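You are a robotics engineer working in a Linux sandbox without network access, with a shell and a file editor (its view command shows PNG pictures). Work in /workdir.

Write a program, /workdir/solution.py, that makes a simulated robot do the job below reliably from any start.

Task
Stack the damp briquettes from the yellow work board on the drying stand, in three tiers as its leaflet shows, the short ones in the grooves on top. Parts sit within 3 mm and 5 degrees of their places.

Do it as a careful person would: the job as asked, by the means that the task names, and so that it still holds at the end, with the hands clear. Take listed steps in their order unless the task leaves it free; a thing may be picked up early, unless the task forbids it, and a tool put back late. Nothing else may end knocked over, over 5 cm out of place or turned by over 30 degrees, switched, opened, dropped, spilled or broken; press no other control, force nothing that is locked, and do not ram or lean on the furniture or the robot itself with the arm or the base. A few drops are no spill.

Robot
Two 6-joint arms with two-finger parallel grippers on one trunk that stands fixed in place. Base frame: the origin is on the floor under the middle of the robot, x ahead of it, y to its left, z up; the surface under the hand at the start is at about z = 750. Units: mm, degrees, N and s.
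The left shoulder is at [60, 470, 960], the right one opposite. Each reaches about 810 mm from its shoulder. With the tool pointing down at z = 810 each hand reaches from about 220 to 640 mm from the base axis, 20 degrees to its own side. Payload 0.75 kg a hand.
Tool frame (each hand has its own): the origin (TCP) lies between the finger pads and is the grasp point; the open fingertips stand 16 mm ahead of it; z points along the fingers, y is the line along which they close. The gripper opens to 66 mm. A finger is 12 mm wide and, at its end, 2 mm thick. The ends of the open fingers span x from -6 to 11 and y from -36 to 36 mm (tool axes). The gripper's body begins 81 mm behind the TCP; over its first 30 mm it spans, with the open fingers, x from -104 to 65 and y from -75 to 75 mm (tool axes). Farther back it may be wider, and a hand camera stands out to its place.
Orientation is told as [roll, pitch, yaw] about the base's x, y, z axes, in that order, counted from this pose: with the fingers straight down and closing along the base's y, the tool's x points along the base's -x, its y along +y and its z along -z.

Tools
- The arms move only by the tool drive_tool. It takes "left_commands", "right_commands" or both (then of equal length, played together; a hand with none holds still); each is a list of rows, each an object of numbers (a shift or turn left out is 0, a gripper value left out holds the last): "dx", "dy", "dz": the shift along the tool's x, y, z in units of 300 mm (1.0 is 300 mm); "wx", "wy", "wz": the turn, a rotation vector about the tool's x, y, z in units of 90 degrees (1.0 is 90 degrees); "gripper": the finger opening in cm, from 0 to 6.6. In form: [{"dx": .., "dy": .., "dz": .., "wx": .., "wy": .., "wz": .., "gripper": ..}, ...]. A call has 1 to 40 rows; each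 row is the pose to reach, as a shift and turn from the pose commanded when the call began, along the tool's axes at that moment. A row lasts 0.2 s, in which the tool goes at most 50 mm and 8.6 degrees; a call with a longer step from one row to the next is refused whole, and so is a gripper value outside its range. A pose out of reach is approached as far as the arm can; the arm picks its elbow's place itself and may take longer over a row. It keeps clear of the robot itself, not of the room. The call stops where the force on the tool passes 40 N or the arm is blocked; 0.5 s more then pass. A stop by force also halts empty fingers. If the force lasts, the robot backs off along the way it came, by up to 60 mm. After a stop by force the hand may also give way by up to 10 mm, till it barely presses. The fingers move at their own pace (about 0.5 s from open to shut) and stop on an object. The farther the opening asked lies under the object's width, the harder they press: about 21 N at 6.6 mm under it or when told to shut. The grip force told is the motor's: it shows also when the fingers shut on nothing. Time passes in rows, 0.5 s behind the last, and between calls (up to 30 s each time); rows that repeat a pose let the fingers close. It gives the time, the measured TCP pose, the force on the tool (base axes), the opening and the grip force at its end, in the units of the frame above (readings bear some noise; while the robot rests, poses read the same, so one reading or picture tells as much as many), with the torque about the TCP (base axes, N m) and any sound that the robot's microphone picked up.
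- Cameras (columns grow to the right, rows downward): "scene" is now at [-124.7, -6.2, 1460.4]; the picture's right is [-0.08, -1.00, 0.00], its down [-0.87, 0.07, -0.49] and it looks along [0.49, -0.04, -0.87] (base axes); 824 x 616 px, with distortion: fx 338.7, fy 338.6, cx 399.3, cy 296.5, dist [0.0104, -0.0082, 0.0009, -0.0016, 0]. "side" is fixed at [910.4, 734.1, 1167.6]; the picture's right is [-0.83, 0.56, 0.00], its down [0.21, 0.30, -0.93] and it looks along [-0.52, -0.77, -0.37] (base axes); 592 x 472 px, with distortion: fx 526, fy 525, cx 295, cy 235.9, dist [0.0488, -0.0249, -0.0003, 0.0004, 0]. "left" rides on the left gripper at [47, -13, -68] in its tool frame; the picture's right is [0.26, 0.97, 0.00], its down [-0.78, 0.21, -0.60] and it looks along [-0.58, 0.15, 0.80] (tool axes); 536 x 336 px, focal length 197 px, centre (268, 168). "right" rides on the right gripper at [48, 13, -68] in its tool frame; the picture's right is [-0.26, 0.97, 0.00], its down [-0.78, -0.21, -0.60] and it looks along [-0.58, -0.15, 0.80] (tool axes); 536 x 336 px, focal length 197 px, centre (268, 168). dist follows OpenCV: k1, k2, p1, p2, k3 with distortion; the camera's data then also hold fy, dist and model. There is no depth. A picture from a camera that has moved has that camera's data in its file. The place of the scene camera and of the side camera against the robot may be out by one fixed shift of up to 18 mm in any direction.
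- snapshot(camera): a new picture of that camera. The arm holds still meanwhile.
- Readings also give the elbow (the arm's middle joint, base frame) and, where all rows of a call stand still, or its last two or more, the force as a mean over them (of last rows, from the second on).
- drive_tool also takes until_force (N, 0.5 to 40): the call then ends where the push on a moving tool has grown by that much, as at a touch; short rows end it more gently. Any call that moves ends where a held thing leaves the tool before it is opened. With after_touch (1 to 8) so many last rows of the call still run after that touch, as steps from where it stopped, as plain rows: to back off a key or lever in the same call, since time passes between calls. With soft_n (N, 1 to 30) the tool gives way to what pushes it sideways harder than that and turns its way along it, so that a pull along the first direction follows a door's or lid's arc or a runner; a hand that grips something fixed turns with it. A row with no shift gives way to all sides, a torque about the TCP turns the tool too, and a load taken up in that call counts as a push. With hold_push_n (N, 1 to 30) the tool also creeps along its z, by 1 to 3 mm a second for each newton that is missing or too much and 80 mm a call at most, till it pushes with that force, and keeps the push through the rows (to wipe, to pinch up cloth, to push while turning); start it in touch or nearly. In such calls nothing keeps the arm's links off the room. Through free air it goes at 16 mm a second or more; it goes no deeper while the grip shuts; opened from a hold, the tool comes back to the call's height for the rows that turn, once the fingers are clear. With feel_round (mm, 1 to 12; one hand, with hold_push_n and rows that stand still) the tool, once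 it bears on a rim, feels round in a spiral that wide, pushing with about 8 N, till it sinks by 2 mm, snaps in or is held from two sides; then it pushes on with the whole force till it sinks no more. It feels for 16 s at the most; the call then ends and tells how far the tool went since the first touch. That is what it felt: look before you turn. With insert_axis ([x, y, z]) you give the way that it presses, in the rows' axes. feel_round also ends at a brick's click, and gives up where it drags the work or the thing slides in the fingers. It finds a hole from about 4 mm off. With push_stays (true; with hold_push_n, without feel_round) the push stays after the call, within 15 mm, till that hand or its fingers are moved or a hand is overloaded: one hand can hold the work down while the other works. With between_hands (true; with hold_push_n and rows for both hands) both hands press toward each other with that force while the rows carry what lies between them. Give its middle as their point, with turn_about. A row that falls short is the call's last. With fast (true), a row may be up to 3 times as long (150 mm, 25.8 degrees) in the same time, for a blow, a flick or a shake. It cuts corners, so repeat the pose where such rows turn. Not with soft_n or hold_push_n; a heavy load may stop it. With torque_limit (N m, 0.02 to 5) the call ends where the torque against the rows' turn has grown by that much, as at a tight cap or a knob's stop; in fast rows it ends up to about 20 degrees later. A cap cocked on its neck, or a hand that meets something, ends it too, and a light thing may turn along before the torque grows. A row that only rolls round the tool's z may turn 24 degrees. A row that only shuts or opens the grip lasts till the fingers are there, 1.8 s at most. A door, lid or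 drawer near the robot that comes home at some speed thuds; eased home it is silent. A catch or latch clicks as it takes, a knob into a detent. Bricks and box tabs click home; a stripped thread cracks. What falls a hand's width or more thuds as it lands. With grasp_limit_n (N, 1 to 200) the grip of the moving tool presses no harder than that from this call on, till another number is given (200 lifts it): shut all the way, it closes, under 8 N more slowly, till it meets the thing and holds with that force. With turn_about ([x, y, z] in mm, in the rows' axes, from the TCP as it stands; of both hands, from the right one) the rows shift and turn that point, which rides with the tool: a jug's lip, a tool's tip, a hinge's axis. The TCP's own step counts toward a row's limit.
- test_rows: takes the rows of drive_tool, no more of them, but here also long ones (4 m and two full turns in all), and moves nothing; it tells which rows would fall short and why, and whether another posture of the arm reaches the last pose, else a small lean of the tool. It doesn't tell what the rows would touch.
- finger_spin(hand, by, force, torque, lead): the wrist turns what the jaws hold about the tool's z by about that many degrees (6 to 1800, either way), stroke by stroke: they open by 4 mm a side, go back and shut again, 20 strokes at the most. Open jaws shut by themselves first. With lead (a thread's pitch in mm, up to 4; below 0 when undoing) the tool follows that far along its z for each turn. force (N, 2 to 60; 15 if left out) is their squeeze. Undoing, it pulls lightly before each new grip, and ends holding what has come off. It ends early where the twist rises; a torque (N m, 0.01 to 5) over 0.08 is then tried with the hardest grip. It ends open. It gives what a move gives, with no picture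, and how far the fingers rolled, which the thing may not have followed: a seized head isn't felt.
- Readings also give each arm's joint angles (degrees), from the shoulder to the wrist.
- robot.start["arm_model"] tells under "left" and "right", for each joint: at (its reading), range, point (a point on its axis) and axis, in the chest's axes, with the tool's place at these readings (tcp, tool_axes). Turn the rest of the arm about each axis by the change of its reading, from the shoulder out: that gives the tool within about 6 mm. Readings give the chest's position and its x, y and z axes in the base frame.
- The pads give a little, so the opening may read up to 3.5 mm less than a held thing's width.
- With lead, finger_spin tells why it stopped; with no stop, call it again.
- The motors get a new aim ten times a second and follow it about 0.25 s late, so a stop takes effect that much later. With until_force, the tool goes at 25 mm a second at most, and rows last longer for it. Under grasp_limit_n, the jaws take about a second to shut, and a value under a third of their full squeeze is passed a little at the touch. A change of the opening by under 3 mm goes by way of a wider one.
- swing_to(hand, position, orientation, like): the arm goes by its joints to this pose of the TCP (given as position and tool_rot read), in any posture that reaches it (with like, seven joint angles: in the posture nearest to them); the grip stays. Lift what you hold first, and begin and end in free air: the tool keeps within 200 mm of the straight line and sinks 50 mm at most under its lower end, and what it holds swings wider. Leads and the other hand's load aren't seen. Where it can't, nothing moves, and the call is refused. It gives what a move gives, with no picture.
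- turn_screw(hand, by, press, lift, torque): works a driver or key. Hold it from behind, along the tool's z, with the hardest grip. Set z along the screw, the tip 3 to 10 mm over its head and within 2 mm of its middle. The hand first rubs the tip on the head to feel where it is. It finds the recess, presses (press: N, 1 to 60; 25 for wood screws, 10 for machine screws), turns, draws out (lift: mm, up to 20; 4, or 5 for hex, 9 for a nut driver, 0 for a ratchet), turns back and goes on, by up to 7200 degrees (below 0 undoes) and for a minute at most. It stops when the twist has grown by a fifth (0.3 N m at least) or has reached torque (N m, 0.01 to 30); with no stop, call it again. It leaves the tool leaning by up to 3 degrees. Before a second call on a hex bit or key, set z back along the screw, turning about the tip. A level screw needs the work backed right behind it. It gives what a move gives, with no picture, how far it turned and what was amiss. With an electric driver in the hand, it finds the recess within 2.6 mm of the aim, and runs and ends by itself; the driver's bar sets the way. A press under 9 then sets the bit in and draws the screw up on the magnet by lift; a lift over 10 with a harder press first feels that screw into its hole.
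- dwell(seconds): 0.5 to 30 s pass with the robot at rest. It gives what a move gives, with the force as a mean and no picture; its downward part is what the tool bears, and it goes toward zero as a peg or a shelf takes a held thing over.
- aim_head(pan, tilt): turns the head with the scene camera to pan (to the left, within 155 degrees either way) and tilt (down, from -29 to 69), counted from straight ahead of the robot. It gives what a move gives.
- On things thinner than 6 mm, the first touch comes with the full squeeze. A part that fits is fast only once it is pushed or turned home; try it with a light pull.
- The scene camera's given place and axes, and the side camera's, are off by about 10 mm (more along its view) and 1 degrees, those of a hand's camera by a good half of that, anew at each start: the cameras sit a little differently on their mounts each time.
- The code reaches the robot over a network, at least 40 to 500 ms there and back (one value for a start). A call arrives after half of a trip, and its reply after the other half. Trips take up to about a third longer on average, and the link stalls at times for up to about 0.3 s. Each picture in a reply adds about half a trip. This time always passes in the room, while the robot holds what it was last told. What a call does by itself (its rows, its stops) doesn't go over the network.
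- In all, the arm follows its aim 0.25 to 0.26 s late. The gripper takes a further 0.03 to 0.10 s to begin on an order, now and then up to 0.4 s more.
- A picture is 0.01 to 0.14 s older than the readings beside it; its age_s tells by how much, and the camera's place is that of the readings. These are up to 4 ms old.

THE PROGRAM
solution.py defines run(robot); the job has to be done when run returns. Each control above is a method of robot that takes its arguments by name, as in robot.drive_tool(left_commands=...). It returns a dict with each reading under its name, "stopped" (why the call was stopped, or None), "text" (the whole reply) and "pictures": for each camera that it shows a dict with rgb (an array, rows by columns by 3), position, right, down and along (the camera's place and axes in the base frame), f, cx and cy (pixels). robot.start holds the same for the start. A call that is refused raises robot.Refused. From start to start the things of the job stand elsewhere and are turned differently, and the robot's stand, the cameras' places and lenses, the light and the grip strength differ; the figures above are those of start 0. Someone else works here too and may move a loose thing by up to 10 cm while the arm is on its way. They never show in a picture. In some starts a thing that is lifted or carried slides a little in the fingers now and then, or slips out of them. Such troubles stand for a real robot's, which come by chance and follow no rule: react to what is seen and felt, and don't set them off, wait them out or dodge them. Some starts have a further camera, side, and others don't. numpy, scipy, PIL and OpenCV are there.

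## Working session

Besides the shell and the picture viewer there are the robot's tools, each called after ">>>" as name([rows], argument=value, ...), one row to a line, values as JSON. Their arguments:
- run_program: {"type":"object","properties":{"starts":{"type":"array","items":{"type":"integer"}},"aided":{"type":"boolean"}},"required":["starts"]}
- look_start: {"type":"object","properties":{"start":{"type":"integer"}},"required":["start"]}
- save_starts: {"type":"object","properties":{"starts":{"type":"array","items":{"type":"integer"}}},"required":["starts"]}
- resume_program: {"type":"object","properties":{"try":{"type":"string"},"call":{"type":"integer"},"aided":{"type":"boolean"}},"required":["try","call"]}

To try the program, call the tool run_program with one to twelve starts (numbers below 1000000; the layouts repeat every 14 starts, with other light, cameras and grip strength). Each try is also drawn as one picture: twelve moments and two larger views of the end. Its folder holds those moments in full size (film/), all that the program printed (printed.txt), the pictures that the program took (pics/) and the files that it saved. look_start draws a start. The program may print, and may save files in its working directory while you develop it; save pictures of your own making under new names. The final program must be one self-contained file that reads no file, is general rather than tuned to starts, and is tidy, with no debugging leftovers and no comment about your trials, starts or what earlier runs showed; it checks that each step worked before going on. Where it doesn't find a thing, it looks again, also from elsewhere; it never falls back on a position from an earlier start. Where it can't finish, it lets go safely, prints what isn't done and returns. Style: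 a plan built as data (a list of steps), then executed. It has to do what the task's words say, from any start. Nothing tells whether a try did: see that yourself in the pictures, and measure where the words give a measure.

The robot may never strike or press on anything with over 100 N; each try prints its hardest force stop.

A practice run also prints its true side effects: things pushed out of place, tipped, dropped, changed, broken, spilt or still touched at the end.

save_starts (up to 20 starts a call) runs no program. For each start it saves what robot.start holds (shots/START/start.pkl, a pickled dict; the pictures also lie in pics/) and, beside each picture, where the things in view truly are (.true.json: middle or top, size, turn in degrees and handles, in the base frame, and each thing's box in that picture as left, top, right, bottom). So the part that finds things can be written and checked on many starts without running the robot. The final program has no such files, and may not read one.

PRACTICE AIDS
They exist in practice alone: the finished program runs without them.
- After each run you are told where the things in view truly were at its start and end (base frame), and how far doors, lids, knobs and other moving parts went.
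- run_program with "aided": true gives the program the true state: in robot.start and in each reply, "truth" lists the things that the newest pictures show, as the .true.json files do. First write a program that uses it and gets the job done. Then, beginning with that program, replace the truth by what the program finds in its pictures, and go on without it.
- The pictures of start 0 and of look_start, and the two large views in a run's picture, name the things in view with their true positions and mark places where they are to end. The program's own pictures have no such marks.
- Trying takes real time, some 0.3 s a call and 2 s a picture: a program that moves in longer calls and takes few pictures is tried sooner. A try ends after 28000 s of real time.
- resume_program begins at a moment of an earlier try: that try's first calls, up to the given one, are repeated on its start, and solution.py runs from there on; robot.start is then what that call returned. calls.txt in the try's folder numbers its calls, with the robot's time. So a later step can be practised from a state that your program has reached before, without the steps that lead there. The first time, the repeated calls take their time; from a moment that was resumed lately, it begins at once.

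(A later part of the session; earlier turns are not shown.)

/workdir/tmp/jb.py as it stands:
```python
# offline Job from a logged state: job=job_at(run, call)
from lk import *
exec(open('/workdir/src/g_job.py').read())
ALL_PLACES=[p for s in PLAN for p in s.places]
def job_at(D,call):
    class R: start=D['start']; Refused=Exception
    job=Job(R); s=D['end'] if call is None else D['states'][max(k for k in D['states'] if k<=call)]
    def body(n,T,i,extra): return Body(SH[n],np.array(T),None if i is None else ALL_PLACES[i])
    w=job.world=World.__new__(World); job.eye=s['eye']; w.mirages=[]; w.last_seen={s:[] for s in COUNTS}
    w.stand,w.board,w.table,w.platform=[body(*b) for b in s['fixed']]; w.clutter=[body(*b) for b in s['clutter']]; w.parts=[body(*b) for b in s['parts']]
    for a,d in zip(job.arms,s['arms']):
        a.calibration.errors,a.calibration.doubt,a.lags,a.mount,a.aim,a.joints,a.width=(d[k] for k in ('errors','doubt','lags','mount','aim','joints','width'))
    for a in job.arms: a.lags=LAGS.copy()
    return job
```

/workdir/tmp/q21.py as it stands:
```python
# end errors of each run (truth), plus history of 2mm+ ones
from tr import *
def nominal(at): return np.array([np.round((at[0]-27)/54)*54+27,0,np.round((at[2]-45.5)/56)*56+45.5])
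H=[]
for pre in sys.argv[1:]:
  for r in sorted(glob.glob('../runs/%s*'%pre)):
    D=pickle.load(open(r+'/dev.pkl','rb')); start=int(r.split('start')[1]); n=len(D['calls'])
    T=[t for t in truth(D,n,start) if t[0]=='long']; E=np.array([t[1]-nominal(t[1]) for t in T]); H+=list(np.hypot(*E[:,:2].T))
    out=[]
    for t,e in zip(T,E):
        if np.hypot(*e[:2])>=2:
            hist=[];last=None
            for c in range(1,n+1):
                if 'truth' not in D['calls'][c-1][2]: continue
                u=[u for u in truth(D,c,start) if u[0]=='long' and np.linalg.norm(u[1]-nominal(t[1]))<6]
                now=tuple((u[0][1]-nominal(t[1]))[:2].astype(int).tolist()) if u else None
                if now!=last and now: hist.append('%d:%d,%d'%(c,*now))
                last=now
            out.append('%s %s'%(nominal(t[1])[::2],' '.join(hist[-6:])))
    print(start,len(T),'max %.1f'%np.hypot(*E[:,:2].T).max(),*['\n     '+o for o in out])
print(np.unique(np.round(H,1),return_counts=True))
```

>>> run_program(starts=[325,334,335,336,337,338,339,340,341,342,343,344], aided=true)

```text
start 325: the program ran to its end; ended at 1020 s after 588 calls; force stops 0; side effects: none; picture: runs/025_start325/film.png
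truly, at the start (base frame, mm): long damp briquette middle [252.0, 430.0, 776.0], turned -81.0 degrees; long damp briquette middle [330.0, 379.0, 776.0], turned 90.0 degrees; long damp briquette middle [386.0, 379.0, 776.0], turned -88.0 degrees; long damp briquette middle [424.0, 438.0, 776.0], turned -89.0 degrees; notched rail middle [423.0, 159.0, 794.0], turned -90.0 degrees; notched rail middle [470.0, 159.0, 794.0], turned -90.0 degrees; long damp briquette middle [498.0, 379.0, 776.0], turned 91.0 degrees; long damp briquette middle [554.0, 379.0, 776.0], turned -92.0 degrees; long damp briquette middle [274.0, -61.0, 776.0], turned -90.0 degrees; long damp briquette middle [330.0, -61.0, 776.0], turned 92.0 degrees; notched rail middle [517.0, 159.0, 794.0], turned -90.0 degrees; notched rail middle [580.0, 175.0, 794.0], turned 93.0 degrees; long damp briquette middle [386.0, -61.0, 776.0], turned -91.0 degrees; long damp briquette middle [442.0, -61.0, 776.0], turned -89.0 degrees; long damp briquette middle [498.0, -61.0, 776.0], turned 88.0 degrees; long damp briquette middle [665.0, -75.0, 767.0], turned -31.0 degrees
truly, at the end (base frame, mm): long damp briquette middle [318.0, 240.0, 916.0], turned -180.0 degrees; long damp briquette middle [318.0, 240.0, 804.0], turned -179.0 degrees; long damp briquette middle [318.0, 185.0, 804.0], turned 1.0 degrees; long damp briquette middle [319.0, 240.0, 860.0], turned 1.0 degrees; notched rail middle [291.0, 158.0, 822.0], turned -90.0 degrees; notched rail middle [347.0, 160.0, 822.0], turned -90.0 degrees; long damp briquette middle [319.0, 132.0, 804.0], turned -179.0 degrees; long damp briquette middle [318.0, 78.0, 804.0], turned 1.0 degrees; long damp briquette middle [319.0, 78.0, 860.0], turned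 -179.0 degrees; long damp briquette middle [318.0, 132.0, 860.0], turned -180.0 degrees; notched rail middle [291.0, 159.0, 878.0], turned -90.0 degrees; notched rail middle [348.0, 159.0, 878.0], turned -90.0 degrees; long damp briquette middle [317.0, 132.0, 916.0], turned 1.0 degrees; long damp briquette middle [319.0, 186.0, 860.0], turned -179.0 degrees; long damp briquette middle [319.0, 77.0, 916.0], turned 1.0 degrees; long damp briquette middle [319.0, 186.0, 916.0], turned 180.0 degrees
194 second tier: the long briquette does not sit in its place
578 All briquettes are stacked.

start 334: the program ran to its end; ended at 1259 s after 627 calls; force stops 0; side effects: none; picture: runs/025_start334/film.png
truly, at the start (base frame, mm): long damp briquette middle [324.0, 279.0, 776.0], turned -92.0 degrees; long damp briquette middle [380.0, 279.0, 776.0], turned 90.0 degrees; long damp briquette middle [436.0, 279.0, 776.0], turned -88.0 degrees; long damp briquette middle [492.0, 279.0, 776.0], turned -91.0 degrees; notched rail middle [473.0, 59.0, 794.0], turned -90.0 degrees; notched rail middle [520.0, 59.0, 794.0], turned -90.0 degrees; long damp briquette middle [548.0, 279.0, 776.0], turned 91.0 degrees; long damp briquette middle [604.0, 279.0, 776.0], turned -92.0 degrees; long damp briquette middle [324.0, -161.0, 776.0], turned -90.0 degrees; long damp briquette middle [380.0, -161.0, 776.0], turned 92.0 degrees; notched rail middle [567.0, 59.0, 794.0], turned -90.0 degrees; notched rail middle [599.0, 19.0, 794.0], turned -89.0 degrees; long damp briquette middle [436.0, -161.0, 776.0], turned -91.0 degrees; long damp briquette middle [492.0, -161.0, 776.0], turned -89.0 degrees; long damp briquette middle [548.0, -161.0, 776.0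], turned 88.0 degrees; long damp briquette middle [692.0, -159.0, 767.0], turned -117.0 degrees
truly, at the end (base frame, mm): long damp briquette middle [369.0, 140.0, 804.0], turned 1.0 degrees; long damp briquette middle [369.0, 86.0, 804.0], turned -179.0 degrees; long damp briquette middle [369.0, 32.0, 804.0], turned 1.0 degrees; long damp briquette middle [368.0, 140.0, 860.0], turned 1.0 degrees; notched rail middle [341.0, 59.0, 822.0], turned -90.0 degrees; notched rail middle [398.0, 59.0, 822.0], turned -90.0 degrees; long damp briquette middle [369.0, 86.0, 860.0], turned -179.0 degrees; long damp briquette middle [369.0, 33.0, 860.0], turned 1.0 degrees; long damp briquette middle [370.0, -22.0, 804.0], turned -180.0 degrees; long damp briquette middle [371.0, -22.0, 916.0], turned 1.0 degrees; notched rail middle [341.0, 58.0, 878.0], turned -90.0 degrees; notched rail middle [398.0, 59.0, 878.0], turned 90.0 degrees; long damp briquette middle [369.0, 87.0, 916.0], turned -179.0 degrees; long damp briquette middle [369.0, -22.0, 860.0], turned -179.0 degrees; long damp briquette middle [368.0, 32.0, 916.0], turned 0.0 degrees; long damp briquette middle [369.0, 139.0, 916.0], turned 1.0 degrees
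496 third tier: the long briquette does not sit in its place
532 middle groove: it is not clear how the short briquette sits in the hand
594 outer grooves: the right arm has no free way
617 All briquettes are stacked.

start 335: the program ran to its end; ended at 1141 s after 650 calls; force stops 0; side effects: none; picture: runs/025_start335/film.png
truly, at the start (base frame, mm): long damp briquette middle [274.0, 279.0, 776.0], turned -92.0 degrees; long damp briquette middle [330.0, 279.0, 776.0], turned 90.0 degrees; long damp briquette middle [386.0, 279.0, 776.0], turned -88.0 degrees; long damp briquette middle [442.0, 279.0, 776.0], turned -91.0 degrees; notched rail middle [423.0, 59.0, 794.0], turned -90.0 degrees; notched rail middle [470.0, 59.0, 794.0], turned -90.0 degrees; long damp briquette middle [498.0, 279.0, 776.0], turned 91.0 degrees; long damp briquette middle [554.0, 279.0, 776.0], turned -92.0 degrees; long damp briquette middle [274.0, -161.0, 776.0], turned -90.0 degrees; long damp briquette middle [330.0, -161.0, 776.0], turned 92.0 degrees; notched rail middle [517.0, 59.0, 794.0], turned -90.0 degrees; notched rail middle [637.0, 77.0, 763.0], turned -95.0 degrees; long damp briquette middle [386.0, -161.0, 776.0], turned -91.0 degrees; long damp briquette middle [442.0, -161.0, 776.0], turned -89.0 degrees; long damp briquette middle [498.0, -161.0, 776.0], turned 88.0 degrees; long damp briquette middle [621.0, -174.0, 772.0], turned -151.0 degrees
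truly, at the end (base frame, mm): long damp briquette middle [319.0, 31.0, 860.0], turned -180.0 degrees; long damp briquette middle [319.0, 140.0, 804.0], turned -179.0 degrees; long damp briquette middle [320.0, 85.0, 804.0], turned 0.0 degrees; long damp briquette middle [319.0, 140.0, 860.0], turned 0.0 degrees; notched rail middle [290.0, 60.0, 822.0], turned -90.0 degrees; notched rail middle [348.0, 59.0, 822.0], turned 90.0 degrees; long damp briquette middle [319.0, 33.0, 804.0], turned -179.0 degrees; long damp briquette middle [320.0, 87.0, 860.0], turned 1.0 degrees; long damp briquette middle [319.0, -21.0, 804.0], turned -179.0 degrees; long damp briquette middle [319.0, 32.0, 916.0], turned 1.0 degrees; notched rail middle [290.0, 60.0, 878.0], turned 90.0 degrees; notched rail middle [348.0, 59.0, 878.0], turned 90.0 degrees; long damp briquette middle [320.0, 140.0, 916.0], turned -180.0 degrees; long damp briquette middle [319.0, -23.0, 860.0], turned -180.0 degrees; long damp briquette middle [318.0, -23.0, 916.0], turned 0.0 degrees; long damp briquette middle [319.0, 86.0, 916.0], turned 0.0 degrees
558 outer grooves: it is not clear how the short briquette sits in the hand
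583 outer grooves: it is not clear how the short briquette sits in the hand
606 outer grooves: it is not clear how the short briquette sits in the hand
640 All briquettes are stacked.

start 336: the program ran to its end; ended at 1041 s after 610 calls; force stops 0; side effects: none; picture: runs/025_start336/film.png
truly, at the start (base frame, mm): long damp briquette middle [274.0, 329.0, 776.0], turned -92.0 degrees; long damp briquette middle [330.0, 329.0, 776.0], turned 90.0 degrees; long damp briquette middle [386.0, 329.0, 776.0], turned -88.0 degrees; long damp briquette middle [442.0, 329.0, 776.0], turned -91.0 degrees; notched rail middle [423.0, 109.0, 794.0], turned -90.0 degrees; notched rail middle [470.0, 109.0, 794.0], turned -90.0 degrees; long damp briquette middle [498.0, 329.0, 776.0], turned 91.0 degrees; long damp briquette middle [554.0, 329.0, 776.0], turned -92.0 degrees; long damp briquette middle [274.0, -111.0, 776.0], turned -90.0 degrees; long damp briquette middle [330.0, -111.0, 776.0], turned 92.0 degrees; notched rail middle [557.0, 113.0, 794.0], turned -88.0 degrees; notched rail middle [641.0, -24.0, 785.0], turned -90.0 degrees; long damp briquette middle [386.0, -111.0, 776.0], turned -91.0 degrees; long damp briquette middle [306.0, -321.0, 767.0], turned -68.0 degrees; long damp briquette middle [498.0, -111.0, 776.0], turned 88.0 degrees; long damp briquette middle [554.0, -111.0, 776.0], turned -90.0 degrees
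truly, at the end (base frame, mm): long damp briquette middle [319.0, 136.0, 860.0], turned -179.0 degrees; long damp briquette middle [320.0, 190.0, 804.0], turned -179.0 degrees; long damp briquette middle [319.0, 136.0, 804.0], turned 1.0 degrees; long damp briquette middle [319.0, 82.0, 804.0], turned 1.0 degrees; notched rail middle [291.0, 109.0, 822.0], turned -90.0 degrees; notched rail middle [348.0, 109.0, 822.0], turned -90.0 degrees; long damp briquette middle [319.0, 28.0, 804.0], turned -179.0 degrees; long damp briquette middle [319.0, 190.0, 860.0], turned 1.0 degrees; long damp briquette middle [318.0, 136.0, 916.0], turned -180.0 degrees; long damp briquette middle [319.0, 27.0, 916.0], turned 1.0 degrees; notched rail middle [290.0, 109.0, 878.0], turned 90.0 degrees; notched rail middle [347.0, 109.0, 878.0], turned -90.0 degrees; long damp briquette middle [319.0, 81.0, 860.0], turned -180.0 degrees; long damp briquette middle [318.0, 28.0, 860.0], turned 0.0 degrees; long damp briquette middle [320.0, 191.0, 916.0], turned 1.0 degrees; long damp briquette middle [320.0, 81.0, 916.0], turned -180.0 degrees
363 third tier: the long briquette does not sit in its place
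439 third tier: the long briquette does not sit in its place
600 All briquettes are stacked.

start 337: the program ran to its end; ended at 1247 s after 647 calls; force stops 0; side effects: none; picture: runs/025_start337/film.png
truly, at the start (base frame, mm): long damp briquette middle [324.0, 329.0, 776.0], turned -92.0 degrees; long damp briquette middle [380.0, 329.0, 776.0], turned 90.0 degrees; long damp briquette middle [436.0, 329.0, 776.0], turned -88.0 degrees; long damp briquette middle [492.0, 329.0, 776.0], turned -91.0 degrees; notched rail middle [473.0, 109.0, 794.0], turned -90.0 degrees; notched rail middle [520.0, 109.0, 794.0], turned -90.0 degrees; long damp briquette middle [548.0, 329.0, 776.0], turned 91.0 degrees; long damp briquette middle [604.0, 329.0, 776.0], turned -92.0 degrees; long damp briquette middle [324.0, -111.0, 776.0], turned -90.0 degrees; long damp briquette middle [380.0, -111.0, 776.0], turned 92.0 degrees; notched rail middle [567.0, 109.0, 794.0], turned -90.0 degrees; notched rail middle [614.0, 109.0, 794.0], turned -90.0 degrees; long damp briquette middle [436.0, -111.0, 776.0], turned -91.0 degrees; long damp briquette middle [492.0, -111.0, 776.0], turned -89.0 degrees; long damp briquette middle [713.0, -148.0, 767.0], turned 172.0 degrees; long damp briquette middle [604.0, -111.0, 776.0], turned -90.0 degrees
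truly, at the end (base frame, mm): long damp briquette middle [368.0, 190.0, 804.0], turned 0.0 degrees; long damp briquette middle [368.0, 82.0, 804.0], turned -179.0 degrees; long damp briquette middle [369.0, 28.0, 804.0], turned 1.0 degrees; long damp briquette middle [370.0, 190.0, 860.0], turned 1.0 degrees; notched rail middle [340.0, 109.0, 822.0], turned -90.0 degrees; notched rail middle [397.0, 109.0, 822.0], turned 90.0 degrees; long damp briquette middle [370.0, 136.0, 804.0], turned -179.0 degrees; long damp briquette middle [368.0, 136.0, 860.0], turned 0.0 degrees; long damp briquette middle [370.0, 137.0, 916.0], turned -180.0 degrees; long damp briquette middle [370.0, 28.0, 916.0], turned 1.0 degrees; notched rail middle [340.0, 109.0, 878.0], turned 90.0 degrees; notched rail middle [398.0, 109.0, 878.0], turned -90.0 degrees; long damp briquette middle [369.0, 83.0, 860.0], turned -180.0 degrees; long damp briquette middle [368.0, 28.0, 860.0], turned -180.0 degrees; long damp briquette middle [370.0, 82.0, 916.0], turned 0.0 degrees; long damp briquette middle [369.0, 189.0, 916.0], turned 0.0 degrees
551 outer grooves: it is not clear how the short briquette sits in the hand
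577 outer grooves: it is not clear how the short briquette sits in the hand
600 outer grooves: it is not clear how the short briquette sits in the hand
637 All briquettes are stacked.

start 338: the program ran to its end; ended at 987 s after 540 calls; force stops 0; side effects: none; picture: runs/025_start338/film.png
truly, at the start (base frame, mm): long damp briquette middle [274.0, 279.0, 776.0], turned -92.0 degrees; long damp briquette middle [330.0, 279.0, 776.0], turned 90.0 degrees; long damp briquette middle [386.0, 279.0, 776.0], turned -88.0 degrees; long damp briquette middle [442.0, 279.0, 776.0], turned -91.0 degrees; notched rail middle [423.0, 59.0, 794.0], turned -90.0 degrees; notched rail middle [470.0, 59.0, 794.0], turned -90.0 degrees; long damp briquette middle [486.0, 346.0, 776.0], turned 86.0 degrees; long damp briquette middle [554.0, 279.0, 776.0], turned -92.0 degrees; long damp briquette middle [274.0, -161.0, 776.0], turned -90.0 degrees; long damp briquette middle [330.0, -161.0, 776.0], turned 92.0 degrees; notched rail middle [517.0, 59.0, 794.0], turned -90.0 degrees; notched rail middle [564.0, 59.0, 794.0], turned -90.0 degrees; long damp briquette middle [386.0, -161.0, 776.0], turned -91.0 degrees; long damp briquette middle [442.0, -161.0, 776.0], turned -89.0 degrees; long damp briquette middle [522.0, -128.0, 776.0], turned 56.0 degrees; long damp briquette middle [652.0, -209.0, 767.0], turned 5.0 degrees
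truly, at the end (base frame, mm): long damp briquette middle [319.0, 86.0, 860.0], turned -179.0 degrees; long damp briquette middle [318.0, 139.0, 804.0], turned -179.0 degrees; long damp briquette middle [318.0, 32.0, 804.0], turned -179.0 degrees; long damp briquette middle [321.0, 85.0, 804.0], turned -180.0 degrees; notched rail middle [291.0, 59.0, 822.0], turned -90.0 degrees; notched rail middle [347.0, 59.0, 822.0], turned -90.0 degrees; long damp briquette middle [319.0, 32.0, 860.0], turned 0.0 degrees; long damp briquette middle [319.0, 140.0, 860.0], turned 0.0 degrees; long damp briquette middle [319.0, 139.0, 916.0], turned -180.0 degrees; long damp briquette middle [319.0, -21.0, 804.0], turned 1.0 degrees; notched rail middle [291.0, 58.0, 878.0], turned 90.0 degrees; notched rail middle [347.0, 58.0, 878.0], turned -90.0 degrees; long damp briquette middle [319.0, 31.0, 916.0], turned -180.0 degrees; long damp briquette middle [319.0, -23.0, 860.0], turned -179.0 degrees; long damp briquette middle [319.0, -22.0, 916.0], turned 1.0 degrees; long damp briquette middle [319.0, 86.0, 916.0], turned 0.0 degrees
88 first tier: the long briquette does not sit in its place
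530 All briquettes are stacked.

start 339: the program ran to its end; ended at 990 s after 575 calls; force stops 0; side effects: none; picture: runs/025_start339/film.png
truly, at the start (base frame, mm): long damp briquette middle [252.0, 430.0, 776.0], turned -81.0 degrees; long damp briquette middle [330.0, 379.0, 776.0], turned 90.0 degrees; long damp briquette middle [386.0, 379.0, 776.0], turned -88.0 degrees; long damp briquette middle [424.0, 438.0, 776.0], turned -89.0 degrees; notched rail middle [423.0, 159.0, 794.0], turned -90.0 degrees; notched rail middle [470.0, 159.0, 794.0], turned -90.0 degrees; long damp briquette middle [498.0, 379.0, 776.0], turned 91.0 degrees; long damp briquette middle [554.0, 379.0, 776.0], turned -92.0 degrees; long damp briquette middle [274.0, -61.0, 776.0], turned -90.0 degrees; long damp briquette middle [330.0, -61.0, 776.0], turned 92.0 degrees; notched rail middle [517.0, 159.0, 794.0], turned -90.0 degrees; notched rail middle [580.0, 175.0, 794.0], turned 93.0 degrees; long damp briquette middle [386.0, -61.0, 776.0], turned -91.0 degrees; long damp briquette middle [442.0, -61.0, 776.0], turned -89.0 degrees; long damp briquette middle [498.0, -61.0, 776.0], turned 88.0 degrees; long damp briquette middle [665.0, -75.0, 767.0], turned -31.0 degrees
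truly, at the end (base frame, mm): long damp briquette middle [318.0, 132.0, 860.0], turned -179.0 degrees; long damp briquette middle [318.0, 240.0, 804.0], turned -179.0 degrees; long damp briquette middle [319.0, 186.0, 804.0], turned 1.0 degrees; long damp briquette middle [321.0, 240.0, 860.0], turned 1.0 degrees; notched rail middle [291.0, 159.0, 822.0], turned -90.0 degrees; notched rail middle [347.0, 159.0, 822.0], turned -90.0 degrees; long damp briquette middle [320.0, 132.0, 804.0], turned -179.0 degrees; long damp briquette middle [319.0, 79.0, 804.0], turned 1.0 degrees; long damp briquette middle [320.0, 186.0, 860.0], turned 1.0 degrees; long damp briquette middle [318.0, 240.0, 916.0], turned -179.0 degrees; notched rail middle [291.0, 159.0, 878.0], turned -90.0 degrees; notched rail middle [346.0, 158.0, 878.0], turned -90.0 degrees; long damp briquette middle [320.0, 186.0, 916.0], turned 1.0 degrees; long damp briquette middle [318.0, 78.0, 860.0], turned -180.0 degrees; long damp briquette middle [318.0, 78.0, 916.0], turned 0.0 degrees; long damp briquette middle [319.0, 132.0, 916.0], turned -179.0 degrees
565 All briquettes are stacked.

start 340: the program ran to its end; ended at 1394 s after 682 calls; force stops 0; side effects: none; picture: runs/025_start340/film.png
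truly, at the start (base frame, mm): long damp briquette middle [346.0, 293.0, 776.0], turned 80.0 degrees; long damp briquette middle [430.0, 279.0, 776.0], turned 90.0 degrees; long damp briquette middle [486.0, 279.0, 776.0], turned -88.0 degrees; long damp briquette middle [542.0, 279.0, 776.0], turned -91.0 degrees; notched rail middle [523.0, 59.0, 794.0], turned -90.0 degrees; notched rail middle [570.0, 59.0, 794.0], turned -90.0 degrees; long damp briquette middle [598.0, 279.0, 776.0], turned 91.0 degrees; long damp briquette middle [654.0, 279.0, 776.0], turned -92.0 degrees; long damp briquette middle [374.0, -161.0, 776.0], turned -90.0 degrees; long damp briquette middle [430.0, -161.0, 776.0], turned 92.0 degrees; notched rail middle [617.0, 59.0, 794.0], turned -90.0 degrees; notched rail middle [664.0, 59.0, 794.0], turned -90.0 degrees; long damp briquette middle [486.0, -161.0, 776.0], turned -91.0 degrees; long damp briquette middle [558.0, -148.0, 776.0], turned -152.0 degrees; long damp briquette middle [739.0, -181.0, 767.0], turned -60.0 degrees; long damp briquette middle [654.0, -161.0, 776.0], turned -90.0 degrees
truly, at the end (base frame, mm): long damp briquette middle [419.0, 140.0, 860.0], turned -179.0 degrees; long damp briquette middle [419.0, 140.0, 804.0], turned -179.0 degrees; long damp briquette middle [418.0, 86.0, 804.0], turned 0.0 degrees; long damp briquette middle [418.0, 33.0, 804.0], turned 1.0 degrees; notched rail middle [447.0, 59.0, 822.0], turned -90.0 degrees; notched rail middle [391.0, 59.0, 822.0], turned -90.0 degrees; long damp briquette middle [418.0, 86.0, 860.0], turned -179.0 degrees; long damp briquette middle [419.0, 32.0, 860.0], turned 1.0 degrees; long damp briquette middle [418.0, -22.0, 804.0], turned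 1.0 degrees; long damp briquette middle [419.0, 87.0, 916.0], turned 0.0 degrees; notched rail middle [391.0, 58.0, 878.0], turned 90.0 degrees; notched rail middle [448.0, 58.0, 878.0], turned 90.0 degrees; long damp briquette middle [419.0, -23.0, 916.0], turned -180.0 degrees; long damp briquette middle [418.0, -22.0, 860.0], turned -179.0 degrees; long damp briquette middle [420.0, 139.0, 916.0], turned -179.0 degrees; long damp briquette middle [419.0, 32.0, 916.0], turned 180.0 degrees
672 All briquettes are stacked.

start 341: the program ran to its end; ended at 1023 s after 570 calls; force stops 0; side effects: none; picture: runs/025_start341/film.png
truly, at the start (base frame, mm): long damp briquette middle [274.0, 279.0, 776.0], turned -92.0 degrees; long damp briquette middle [330.0, 279.0, 776.0], turned 90.0 degrees; long damp briquette middle [386.0, 279.0, 776.0], turned -88.0 degrees; long damp briquette middle [442.0, 279.0, 776.0], turned -91.0 degrees; notched rail middle [423.0, 59.0, 794.0], turned -90.0 degrees; notched rail middle [470.0, 59.0, 794.0], turned -90.0 degrees; long damp briquette middle [498.0, 279.0, 776.0], turned 91.0 degrees; long damp briquette middle [554.0, 279.0, 776.0], turned -92.0 degrees; long damp briquette middle [279.0, -236.0, 776.0], turned 3.0 degrees; long damp briquette middle [264.0, -147.0, 776.0], turned -20.0 degrees; notched rail middle [517.0, 59.0, 794.0], turned -90.0 degrees; notched rail middle [564.0, 59.0, 794.0], turned -90.0 degrees; long damp briquette middle [386.0, -161.0, 776.0], turned -91.0 degrees; long damp briquette middle [442.0, -161.0, 776.0], turned -89.0 degrees; long damp briquette middle [521.0, -158.0, 776.0], turned 148.0 degrees; long damp briquette middle [680.0, -166.0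, 767.0], turned -127.0 degrees
truly, at the end (base frame, mm): long damp briquette middle [319.0, 140.0, 804.0], turned 1.0 degrees; long damp briquette middle [320.0, 33.0, 804.0], turned -179.0 degrees; long damp briquette middle [318.0, 87.0, 804.0], turned 0.0 degrees; long damp briquette middle [319.0, 86.0, 860.0], turned 1.0 degrees; notched rail middle [290.0, 59.0, 822.0], turned -90.0 degrees; notched rail middle [347.0, 58.0, 822.0], turned 90.0 degrees; long damp briquette middle [318.0, 140.0, 860.0], turned -179.0 degrees; long damp briquette middle [319.0, 32.0, 860.0], turned 1.0 degrees; long damp briquette middle [318.0, -21.0, 804.0], turned 1.0 degrees; long damp briquette middle [319.0, 31.0, 916.0], turned -180.0 degrees; notched rail middle [291.0, 59.0, 878.0], turned 90.0 degrees; notched rail middle [347.0, 58.0, 878.0], turned -90.0 degrees; long damp briquette middle [318.0, 140.0, 916.0], turned 0.0 degrees; long damp briquette middle [318.0, -22.0, 860.0], turned -180.0 degrees; long damp briquette middle [319.0, -23.0, 916.0], turned -180.0 degrees; long damp briquette middle [318.0, 87.0, 916.0], turned 180.0 degrees
364 third tier: the long briquette does not sit in its place
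560 All briquettes are stacked.

start 342: the program ran to its end; ended at 909 s after 528 calls; force stops 0; side effects: none; picture: runs/025_start342/film.png
truly, at the start (base frame, mm): long damp briquette middle [274.0, 279.0, 776.0], turned -92.0 degrees; long damp briquette middle [330.0, 279.0, 776.0], turned 90.0 degrees; long damp briquette middle [386.0, 279.0, 776.0], turned -88.0 degrees; long damp briquette middle [442.0, 279.0, 776.0], turned -91.0 degrees; notched rail middle [423.0, 59.0, 794.0], turned -90.0 degrees; notched rail middle [470.0, 59.0, 794.0], turned -90.0 degrees; long damp briquette middle [498.0, 279.0, 776.0], turned 91.0 degrees; long damp briquette middle [546.0, 339.0, 776.0], turned 112.0 degrees; long damp briquette middle [253.0, -218.0, 776.0], turned -76.0 degrees; long damp briquette middle [330.0, -161.0, 776.0], turned 92.0 degrees; notched rail middle [627.0, -89.0, 785.0], turned 90.0 degrees; notched rail middle [532.0, 47.0, 794.0], turned 84.0 degrees; long damp briquette middle [386.0, -161.0, 776.0], turned -91.0 degrees; long damp briquette middle [442.0, -161.0, 776.0], turned -89.0 degrees; long damp briquette middle [498.0, -161.0, 776.0], turned 88.0 degrees; long damp briquette middle [554.0, -161.0, 776.0], turned -90.0 degrees
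truly, at the end (base frame, mm): long damp briquette middle [318.0, 140.0, 804.0], turned 1.0 degrees; long damp briquette middle [320.0, 85.0, 804.0], turned -179.0 degrees; long damp briquette middle [318.0, 33.0, 804.0], turned 1.0 degrees; long damp briquette middle [318.0, 85.0, 860.0], turned 1.0 degrees; notched rail middle [291.0, 58.0, 822.0], turned -90.0 degrees; notched rail middle [347.0, 58.0, 822.0], turned -90.0 degrees; long damp briquette middle [319.0, 140.0, 860.0], turned -180.0 degrees; long damp briquette middle [319.0, 140.0, 916.0], turned -180.0 degrees; long damp briquette middle [320.0, 31.0, 860.0], turned 0.0 degrees; long damp briquette middle [319.0, -22.0, 804.0], turned 1.0 degrees; notched rail middle [291.0, 58.0, 878.0], turned 90.0 degrees; notched rail middle [347.0, 58.0, 878.0], turned 90.0 degrees; long damp briquette middle [318.0, 86.0, 916.0], turned 0.0 degrees; long damp briquette middle [319.0, -23.0, 860.0], turned -179.0 degrees; long damp briquette middle [318.0, -23.0, 916.0], turned 0.0 degrees; long damp briquette middle [319.0, 31.0, 916.0], turned -180.0 degrees
397 third tier: the long briquette does not sit in its place
518 All briquettes are stacked.

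start 343: the program ran to its end; ended at 1134 s after 556 calls; force stops 0; side effects: none; picture: runs/025_start343/film.png
truly, at the start (base frame, mm): long damp briquette middle [274.0, 329.0, 776.0], turned -92.0 degrees; long damp briquette middle [330.0, 329.0, 776.0], turned 90.0 degrees; long damp briquette middle [386.0, 329.0, 776.0], turned -88.0 degrees; long damp briquette middle [442.0, 329.0, 776.0], turned -91.0 degrees; notched rail middle [423.0, 109.0, 794.0], turned -90.0 degrees; notched rail middle [470.0, 109.0, 794.0], turned -90.0 degrees; long damp briquette middle [610.0, 213.0, 767.0], turned 92.0 degrees; long damp briquette middle [513.0, 341.0, 776.0], turned 103.0 degrees; long damp briquette middle [274.0, -111.0, 776.0], turned -90.0 degrees; long damp briquette middle [330.0, -111.0, 776.0], turned 92.0 degrees; notched rail middle [517.0, 109.0, 794.0], turned -90.0 degrees; notched rail middle [564.0, 109.0, 794.0], turned -90.0 degrees; long damp briquette middle [386.0, -111.0, 776.0], turned -91.0 degrees; long damp briquette middle [442.0, -111.0, 776.0], turned -89.0 degrees; long damp briquette middle [629.0, -64.0, 767.0], turned -79.0 degrees; long damp briquette middle [622.0, -166.0, 772.0], turned 6.0 degrees
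truly, at the end (base frame, mm): long damp briquette middle [319.0, 137.0, 804.0], turned 0.0 degrees; long damp briquette middle [319.0, 190.0, 860.0], turned 1.0 degrees; long damp briquette middle [319.0, 83.0, 804.0], turned 1.0 degrees; long damp briquette middle [318.0, 28.0, 804.0], turned 1.0 degrees; notched rail middle [291.0, 108.0, 822.0], turned -90.0 degrees; notched rail middle [347.0, 109.0, 822.0], turned -90.0 degrees; long damp briquette middle [320.0, 190.0, 916.0], turned -180.0 degrees; long damp briquette middle [320.0, 190.0, 804.0], turned -179.0 degrees; long damp briquette middle [319.0, 27.0, 916.0], turned -179.0 degrees; long damp briquette middle [320.0, 136.0, 860.0], turned -1.0 degrees; notched rail middle [291.0, 109.0, 878.0], turned 90.0 degrees; notched rail middle [348.0, 109.0, 878.0], turned -90.0 degrees; long damp briquette middle [320.0, 28.0, 860.0], turned -180.0 degrees; long damp briquette middle [319.0, 83.0, 860.0], turned -180.0 degrees; long damp briquette middle [318.0, 82.0, 916.0], turned -179.0 degrees; long damp briquette middle [319.0, 136.0, 916.0], turned -179.0 degrees
546 All briquettes are stacked.

start 344: the program ran to its end; ended at 895 s after 520 calls; force stops 0; side effects: none; picture: runs/025_start344/film.png
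truly, at the start (base frame, mm): long damp briquette middle [274.0, 279.0, 776.0], turned -92.0 degrees; long damp briquette middle [330.0, 279.0, 776.0], turned 90.0 degrees; long damp briquette middle [386.0, 279.0, 776.0], turned -88.0 degrees; long damp briquette middle [428.0, 335.0, 776.0], turned -100.0 degrees; notched rail middle [423.0, 59.0, 794.0], turned -90.0 degrees; notched rail middle [470.0, 59.0, 794.0], turned -90.0 degrees; long damp briquette middle [579.0, 191.0, 776.0], turned 165.0 degrees; long damp briquette middle [511.0, 276.0, 776.0], turned 136.0 degrees; long damp briquette middle [274.0, -161.0, 776.0], turned -90.0 degrees; long damp briquette middle [265.0, -359.0, 767.0], turned 75.0 degrees; notched rail middle [517.0, 59.0, 794.0], turned -90.0 degrees; notched rail middle [611.0, 0.0, 785.0], turned -88.0 degrees; long damp briquette middle [310.0, -126.0, 776.0], turned -92.0 degrees; long damp briquette middle [407.0, -147.0, 776.0], turned 59.0 degrees; long damp briquette middle [498.0, -161.0, 776.0], turned 88.0 degrees; long damp briquette middle [554.0, -161.0, 776.0], turned -90.0 degrees
truly, at the end (base frame, mm): long damp briquette middle [318.0, 86.0, 860.0], turned -179.0 degrees; long damp briquette middle [319.0, 86.0, 804.0], turned -179.0 degrees; long damp briquette middle [320.0, 32.0, 804.0], turned 1.0 degrees; long damp briquette middle [320.0, 140.0, 860.0], turned 1.0 degrees; notched rail middle [291.0, 58.0, 822.0], turned -90.0 degrees; notched rail middle [347.0, 59.0, 822.0], turned 90.0 degrees; long damp briquette middle [318.0, 140.0, 916.0], turned -178.0 degrees; long damp briquette middle [320.0, 140.0, 804.0], turned -180.0 degrees; long damp briquette middle [317.0, 32.0, 916.0], turned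 -178.0 degrees; long damp briquette middle [319.0, 32.0, 860.0], turned -179.0 degrees; notched rail middle [291.0, 58.0, 878.0], turned 90.0 degrees; notched rail middle [347.0, 59.0, 878.0], turned 90.0 degrees; long damp briquette middle [318.0, 85.0, 916.0], turned -179.0 degrees; long damp briquette middle [319.0, -23.0, 804.0], turned 1.0 degrees; long damp briquette middle [321.0, -22.0, 860.0], turned 2.0 degrees; long damp briquette middle [319.0, -23.0, 916.0], turned -178.0 degrees
510 All briquettes are stacked.
```

```bash
cd /workdir; cd tmp; OMP_NUM_THREADS=1 python3 q21.py 025 | grep -v "^ " | tail -14; cat v2.py | head -30; cat hook_side.py
```

```text
325 12 max 2.0 
334 12 max 2.0 
335 12 max 1.4
336 12 max 1.4
337 12 max 1.4
338 12 max 2.2 
339 12 max 2.0 
340 12 max 1.4
341 12 max 1.4
342 12 max 1.4
343 12 max 1.0
344 12 max 2.0 
(array([0. , 1. , 1.4, 2. , 2.2]), array([41, 77, 20,  5,  1]))
from jb import *
ims=[]
for run in sys.argv[1:]:
    D=load(run); ks=[i for i,L in enumerate(D['looks']) if L['doubt'] is not None]
    calls=sorted({D['looks'][i]['call'] for i in ks})[-2:]
    for c in calls:
        v,B,W,L=scene(D,[i for i in ks if D['looks'][i]['call']==c][-1]); S=[b for b in B if b.shape is STAND][0].pose; k=4
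        rgb=(np.clip(v.rgb/255,0,1)**0.55*255).astype(np.uint8)
        im=cv2.resize(rgb,None,fx=k,fy=k,interpolation=cv2.INTER_CUBIC)
        P=[S@p for p in ALL_PLACES[-3:]]; P.sort(key=lambda T:size(T[:3,3]-v.pose[:3,3]))
        for T,col in zip(P[:1],((0,255,0),(0,255,255))):
            h=cv2.convexHull((((v.project(apply(T,SHORT.corners))+.5)*k-.5)*8).astype(np.int32)); cv2.polylines(im,[h],True,col,1,cv2.LINE_AA,3)
        m=(v.project(P[0][:3,3])*k).astype(int); im=window(im,m-(200,160),(320,400)).copy()
        cv2.putText(im,'%s %d  %.2fmm/px'%(run[4:],c,size(P[0][:3,3]-v.pose[:3,3])/v.f[0]/k),(5,18),0,0.55,(255,255,0),2); ims.append(im)
tile(ims,4,'m1.png')
def side_view(job, arm):
    S = job.world.stand.pose; side = 1 if arm.name == 'left' else -1
    point = apply(S, (0, 0, 180)) + Y * side * 54; cams = []
    for az in (-12, 0, 12):
        for el in (8, 14, 20, 26, 32):
            d = turn(Z, az) @ np.array([0, -side * np.cos(np.radians(el)), -np.sin(np.radians(el))])
            r = unit(np.cross(d, Z)); A = np.array([r, np.cross(d, r), d]).T
            for dist in (150, 180, 210):
                for roll in range(0, 360, 20):
                    for off in (-30, -20, -10, 0, 10, 20, 30):
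                        cams.append((pose(point - d * dist, A) @ turned(Z, roll) @ turned(X, off), el / 8 + abs(az) / 10 + (dist - 150) / 30 + abs(off) / 20))
    tools = np.array([c for c, _ in cams]) @ inverse(arm.mount); joints = arm.calibration.solve(tools)
    cost = strain(arm, joints) + np.array([k for _, k in cams])
    ok = np.isfinite(cost); cost[np.flatnonzero(ok)[clearance(arm, joints[ok], OPEN, job.world.bodies) < 24]] = np.inf
    if not np.isfinite(cost.min()): raise Trouble('no side view')
    return joints[cost.argmin()]
def HOOK(rec):
    _run(rec); job = DEV['job']; S = job.world.stand.pose
    if job.to_do(): return
    for arm in job.arms:
        try:
            job.go(arm, side_view(job, arm), OPEN); job.look(arm, (10, 5, 4))
            note('SIDE', arm.name, ' ; '.join('%s %.1fd %.0f/%.0f' % (f1((inverse(S) @ p.pose - p.place)[:3, 3]), misfit(p, S @ p.place)[2], 100 * p.support, p.seen) for p in job.world.parts if p.shape is SHORT))
        except Trouble as t: note('SIDE', t)
        try: job.park(arm)
        except Trouble as t: note('SIDE', t)
```

```bash
cd /workdir/tmp; OMP_NUM_THREADS=1 python3 v2.py 025_start334 025_start335 025_start337 025_start338 025_start340 025_start344 && grep -h SIDE ../runs/02[45]_*/log.txt | cut -c1-150 | head -50
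```

```text
551 1045 SIDE left 0.4 0.0 0.4 0.1d 12/3 ; -1.0 0.5 -0.4 0.4d 0/0 ; -0.0 0.3 0.2 0.2d 54/10
556 1060 SIDE right 0.4 0.0 0.4 0.1d 0/4 ; -0.9 0.5 -0.4 0.4d 96/10 ; -0.0 0.3 0.2 0.2d 0/0
678 1277 SIDE left -0.7 -0.2 -0.5 0.4d 20/4 ; -0.1 -0.9 0.4 0.1d 0/0 ; 0.0 -0.2 0.8 0.4d 41/9
683 1291 SIDE right -0.7 -0.2 -0.5 0.4d 18/4 ; -0.1 -1.0 0.4 0.1d 54/10 ; 0.0 -0.2 0.8 0.4d 0/0
546 975 SIDE left -0.2 -0.2 -0.6 0.4d 38/5 ; -0.1 -0.1 -0.5 0.2d 0/0 ; 0.7 -0.7 -0.7 0.2d 0/0
551 991 SIDE right -0.2 -0.2 -0.6 0.4d 0/0 ; -0.1 -0.1 -0.5 0.2d 0/0 ; 0.7 -0.7 -0.7 0.2d 33/5
692 1207 SIDE left 1.0 -0.5 -0.1 0.3d 0/0 ; -0.5 -0.3 0.2 0.0d 0/0 ; 0.0 -0.1 -0.4 0.4d 64/4
697 1222 SIDE right 1.0 -0.5 -0.1 0.3d 0/0 ; -0.5 -0.3 0.2 0.0d 100/1 ; 0.0 -0.1 -0.4 0.4d 0/0
569 969 SIDE left 0.4 -0.3 -0.1 0.2d 0/0 ; -1.0 0.4 0.5 0.4d 0/0 ; -0.1 -0.2 -0.6 0.2d 31/5
574 984 SIDE right 0.4 -0.3 -0.1 0.2d 42/8 ; -1.0 0.4 0.6 0.4d 75/3 ; -0.1 -0.2 -0.6 0.2d 0/0
506 960 SIDE left -0.0 -0.1 0.5 0.2d 0/0 ; 0.1 -0.2 -0.3 0.3d 82/4 ; -0.2 0.2 0.6 0.1d 0/0
511 976 SIDE right -0.0 -0.1 0.5 0.2d 100/2 ; 0.1 -0.2 -0.3 0.3d 0/0 ; -0.2 0.2 0.6 0.1d 0/0
570 1031 SIDE left 0.6 -0.5 -0.2 0.3d 0/0 ; 0.2 -0.1 -0.3 0.2d 0/0 ; 0.2 -0.0 -0.0 0.1d 100/2
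575 1046 SIDE right 0.6 -0.5 -0.2 0.3d 0/0 ; 0.2 0.0 -0.3 0.2d 100/2 ; 0.2 -0.0 -0.0 0.1d 0/0
517 1056 SIDE left 0.1 -0.1 0.1 0.1d 0/0 ; 0.1 0.0 0.3 0.3d 100/2 ; -0.3 0.3 -0.1 0.4d 0/0
522 1072 SIDE right 0.1 -0.1 0.1 0.1d 78/4 ; 0.1 0.0 0.3 0.3d 0/0 ; -0.3 0.3 -0.1 0.4d 50/8
455 801 SIDE left -0.1 0.4 -0.6 0.1d 100/4 ; -0.4 0.7 -0.5 0.1d 0/0 ; -0.0 0.2 -0.7 0.2d 0/0
460 816 SIDE right -0.1 0.4 -0.6 0.1d 0/0 ; -0.4 0.5 -0.5 0.1d 75/5 ; -0.0 0.2 -0.7 0.2d 0/0
561 1098 SIDE left -0.3 -0.4 -0.1 0.2d 0/4 ; -0.2 0.0 0.4 0.2d 0/0 ; -0.3 0.3 -0.3 0.2d 71/10
566 1113 SIDE right -0.3 -0.4 -0.1 0.2d 55/4 ; -0.2 0.0 0.4 0.2d 68/11 ; -0.3 0.3 -0.3 0.2d 0/0
636 1053 SIDE left -0.0 -0.7 -0.6 0.5d 0/0 ; -0.5 -1.0 0.9 0.1d 100/2 ; -0.4 -0.5 -0.4 0.5d 0/0
641 1068 SIDE right -0.1 -0.7 -0.6 0.5d 57/9 ; -0.5 -1.0 0.9 0.1d 0/0 ; -0.4 -0.5 -0.4 0.5d 20/4
581 997 SIDE left 0.1 -0.5 -0.6 0.2d 0/0 ; 0.2 0.1 -0.2 0.2d 100/3 ; -0.0 -0.2 0.1 0.3d 0/0
586 1012 SIDE right 0.2 -0.5 -0.6 0.1d 90/12 ; 0.2 0.1 -0.2 0.2d 0/0 ; -0.0 -0.2 0.1 0.3d 100/5
620 1235 SIDE left -0.9 1.0 0.6 0.3d 0/0 ; 0.1 0.1 -0.2 0.1d 100/2 ; 0.4 0.2 -0.4 0.4d 0/0
625 1251 SIDE right -0.9 1.0 0.6 0.3d 0/0 ; 0.1 0.1 -0.2 0.1d 0/0 ; 0.4 0.1 -0.4 0.4d 100/2
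643 1119 SIDE left -0.3 -0.4 -0.1 0.3d 92/10 ; -1.5 -0.6 0.4 0.5d 0/0 ; 0.5 0.4 -0.3 0.2d 82/4
648 1134 SIDE right -0.3 -0.4 -0.1 0.3d 0/0 ; -1.5 -0.7 0.4 0.5d 67/8 ; 0.5 0.4 -0.3 0.2d 13/3
603 1020 SIDE left 0.5 -0.3 -0.2 0.2d 0/0 ; -0.0 0.2 0.3 0.1d 100/2 ; 0.4 0.6 -0.6 0.3d 0/0
608 1034 SIDE right 0.5 -0.3 -0.2 0.2d 54/10 ; -0.0 0.2 0.3 0.1d 0/0 ; 0.4 0.6 -0.6 0.3d 0/4
640 1224 SIDE left -0.4 -0.4 0.2 0.1d 0/0 ; -0.3 -0.8 -0.1 0.3d 100/2 ; -1.2 0.4 0.2 0.2d 0/0
645 1240 SIDE right -0.4 -0.4 0.2 0.1d 100/2 ; -0.3 -0.8 -0.1 0.3d 0/0 ; -1.2 0.4 0.2 0.2d 0/0
533 966 SIDE left -0.4 0.5 -0.7 0.2d 95/8 ; 0.7 -0.3 -1.1 0.1d 0/0 ; -0.4 0.8 -0.3 0.1d 90/4
538 980 SIDE right -0.4 0.5 -0.7 0.2d 0/0 ; 0.7 -0.3 -1.1 0.1d 42/5 ; -0.4 0.8 -0.3 0.1d 0/0
568 968 SIDE left 0.1 0.9 -0.5 0.4d 0/0 ; -0.1 0.1 -0.3 0.4d 47/6 ; -0.4 -1.0 -0.8 0.4d 0/0
573 983 SIDE right 0.1 0.9 -0.5 0.4d 33/5 ; -0.1 0.1 -0.3 0.4d 0/0 ; -0.4 -0.9 -0.8 0.4d 96/10
675 1372 SIDE left -0.2 -0.2 -0.7 0.3d 0/0 ; -0.2 0.1 0.2 0.2d 100/2 ; -0.1 -0.5 -0.6 0.0d 0/0
680 1387 SIDE right -0.2 -0.2 -0.7 0.3d 0/0 ; -0.2 0.1 0.2 0.2d 0/0 ; -0.1 -0.5 -0.6 0.0d 100/2
563 1002 SIDE left -0.4 0.2 0.1 0.1d 0/0 ; -0.6 -0.3 0.5 0.2d 0/0 ; -0.2 0.2 0.7 0.2d 100/2
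568 1016 SIDE right -0.4 0.2 0.1 0.1d 27/4 ; -0.5 -0.2 0.5 0.2d 93/11 ; -0.2 0.2 0.7 0.2d 0/0
521 888 SIDE left -0.0 -0.0 -0.7 0.1d 100/3 ; 0.5 0.2 -0.0 0.5d 0/0 ; -0.5 1.1 0.2 0.6d 0/0
526 902 SIDE right -0.0 -0.0 -0.7 0.1d 0/0 ; 0.6 0.2 -0.0 0.5d 86/11 ; -0.5 1.1 0.2 0.6d 18/4
549 1111 SIDE left 0.3 -0.4 0.1 0.1d 25/3 ; -0.3 0.2 -0.3 0.2d 90/8 ; -0.4 -0.1 -0.3 0.3d 0/0
554 1126 SIDE right 0.3 -0.4 0.1 0.1d 0/0 ; -0.3 0.2 -0.3 0.2d 0/0 ; -0.4 -0.1 -0.3 0.3d 50/6
513 874 SIDE left 0.2 0.5 -0.2 0.2d 0/0 ; -0.3 1.0 -0.1 0.2d 100/2 ; 0.1 0.8 0.1 0.3d 0/0
518 888 SIDE right 0.2 0.5 -0.2 0.2d 100/4 ; -0.3 1.0 -0.1 0.2d 0/0 ; 0.2 0.7 0.0 0.3d 83/12
```

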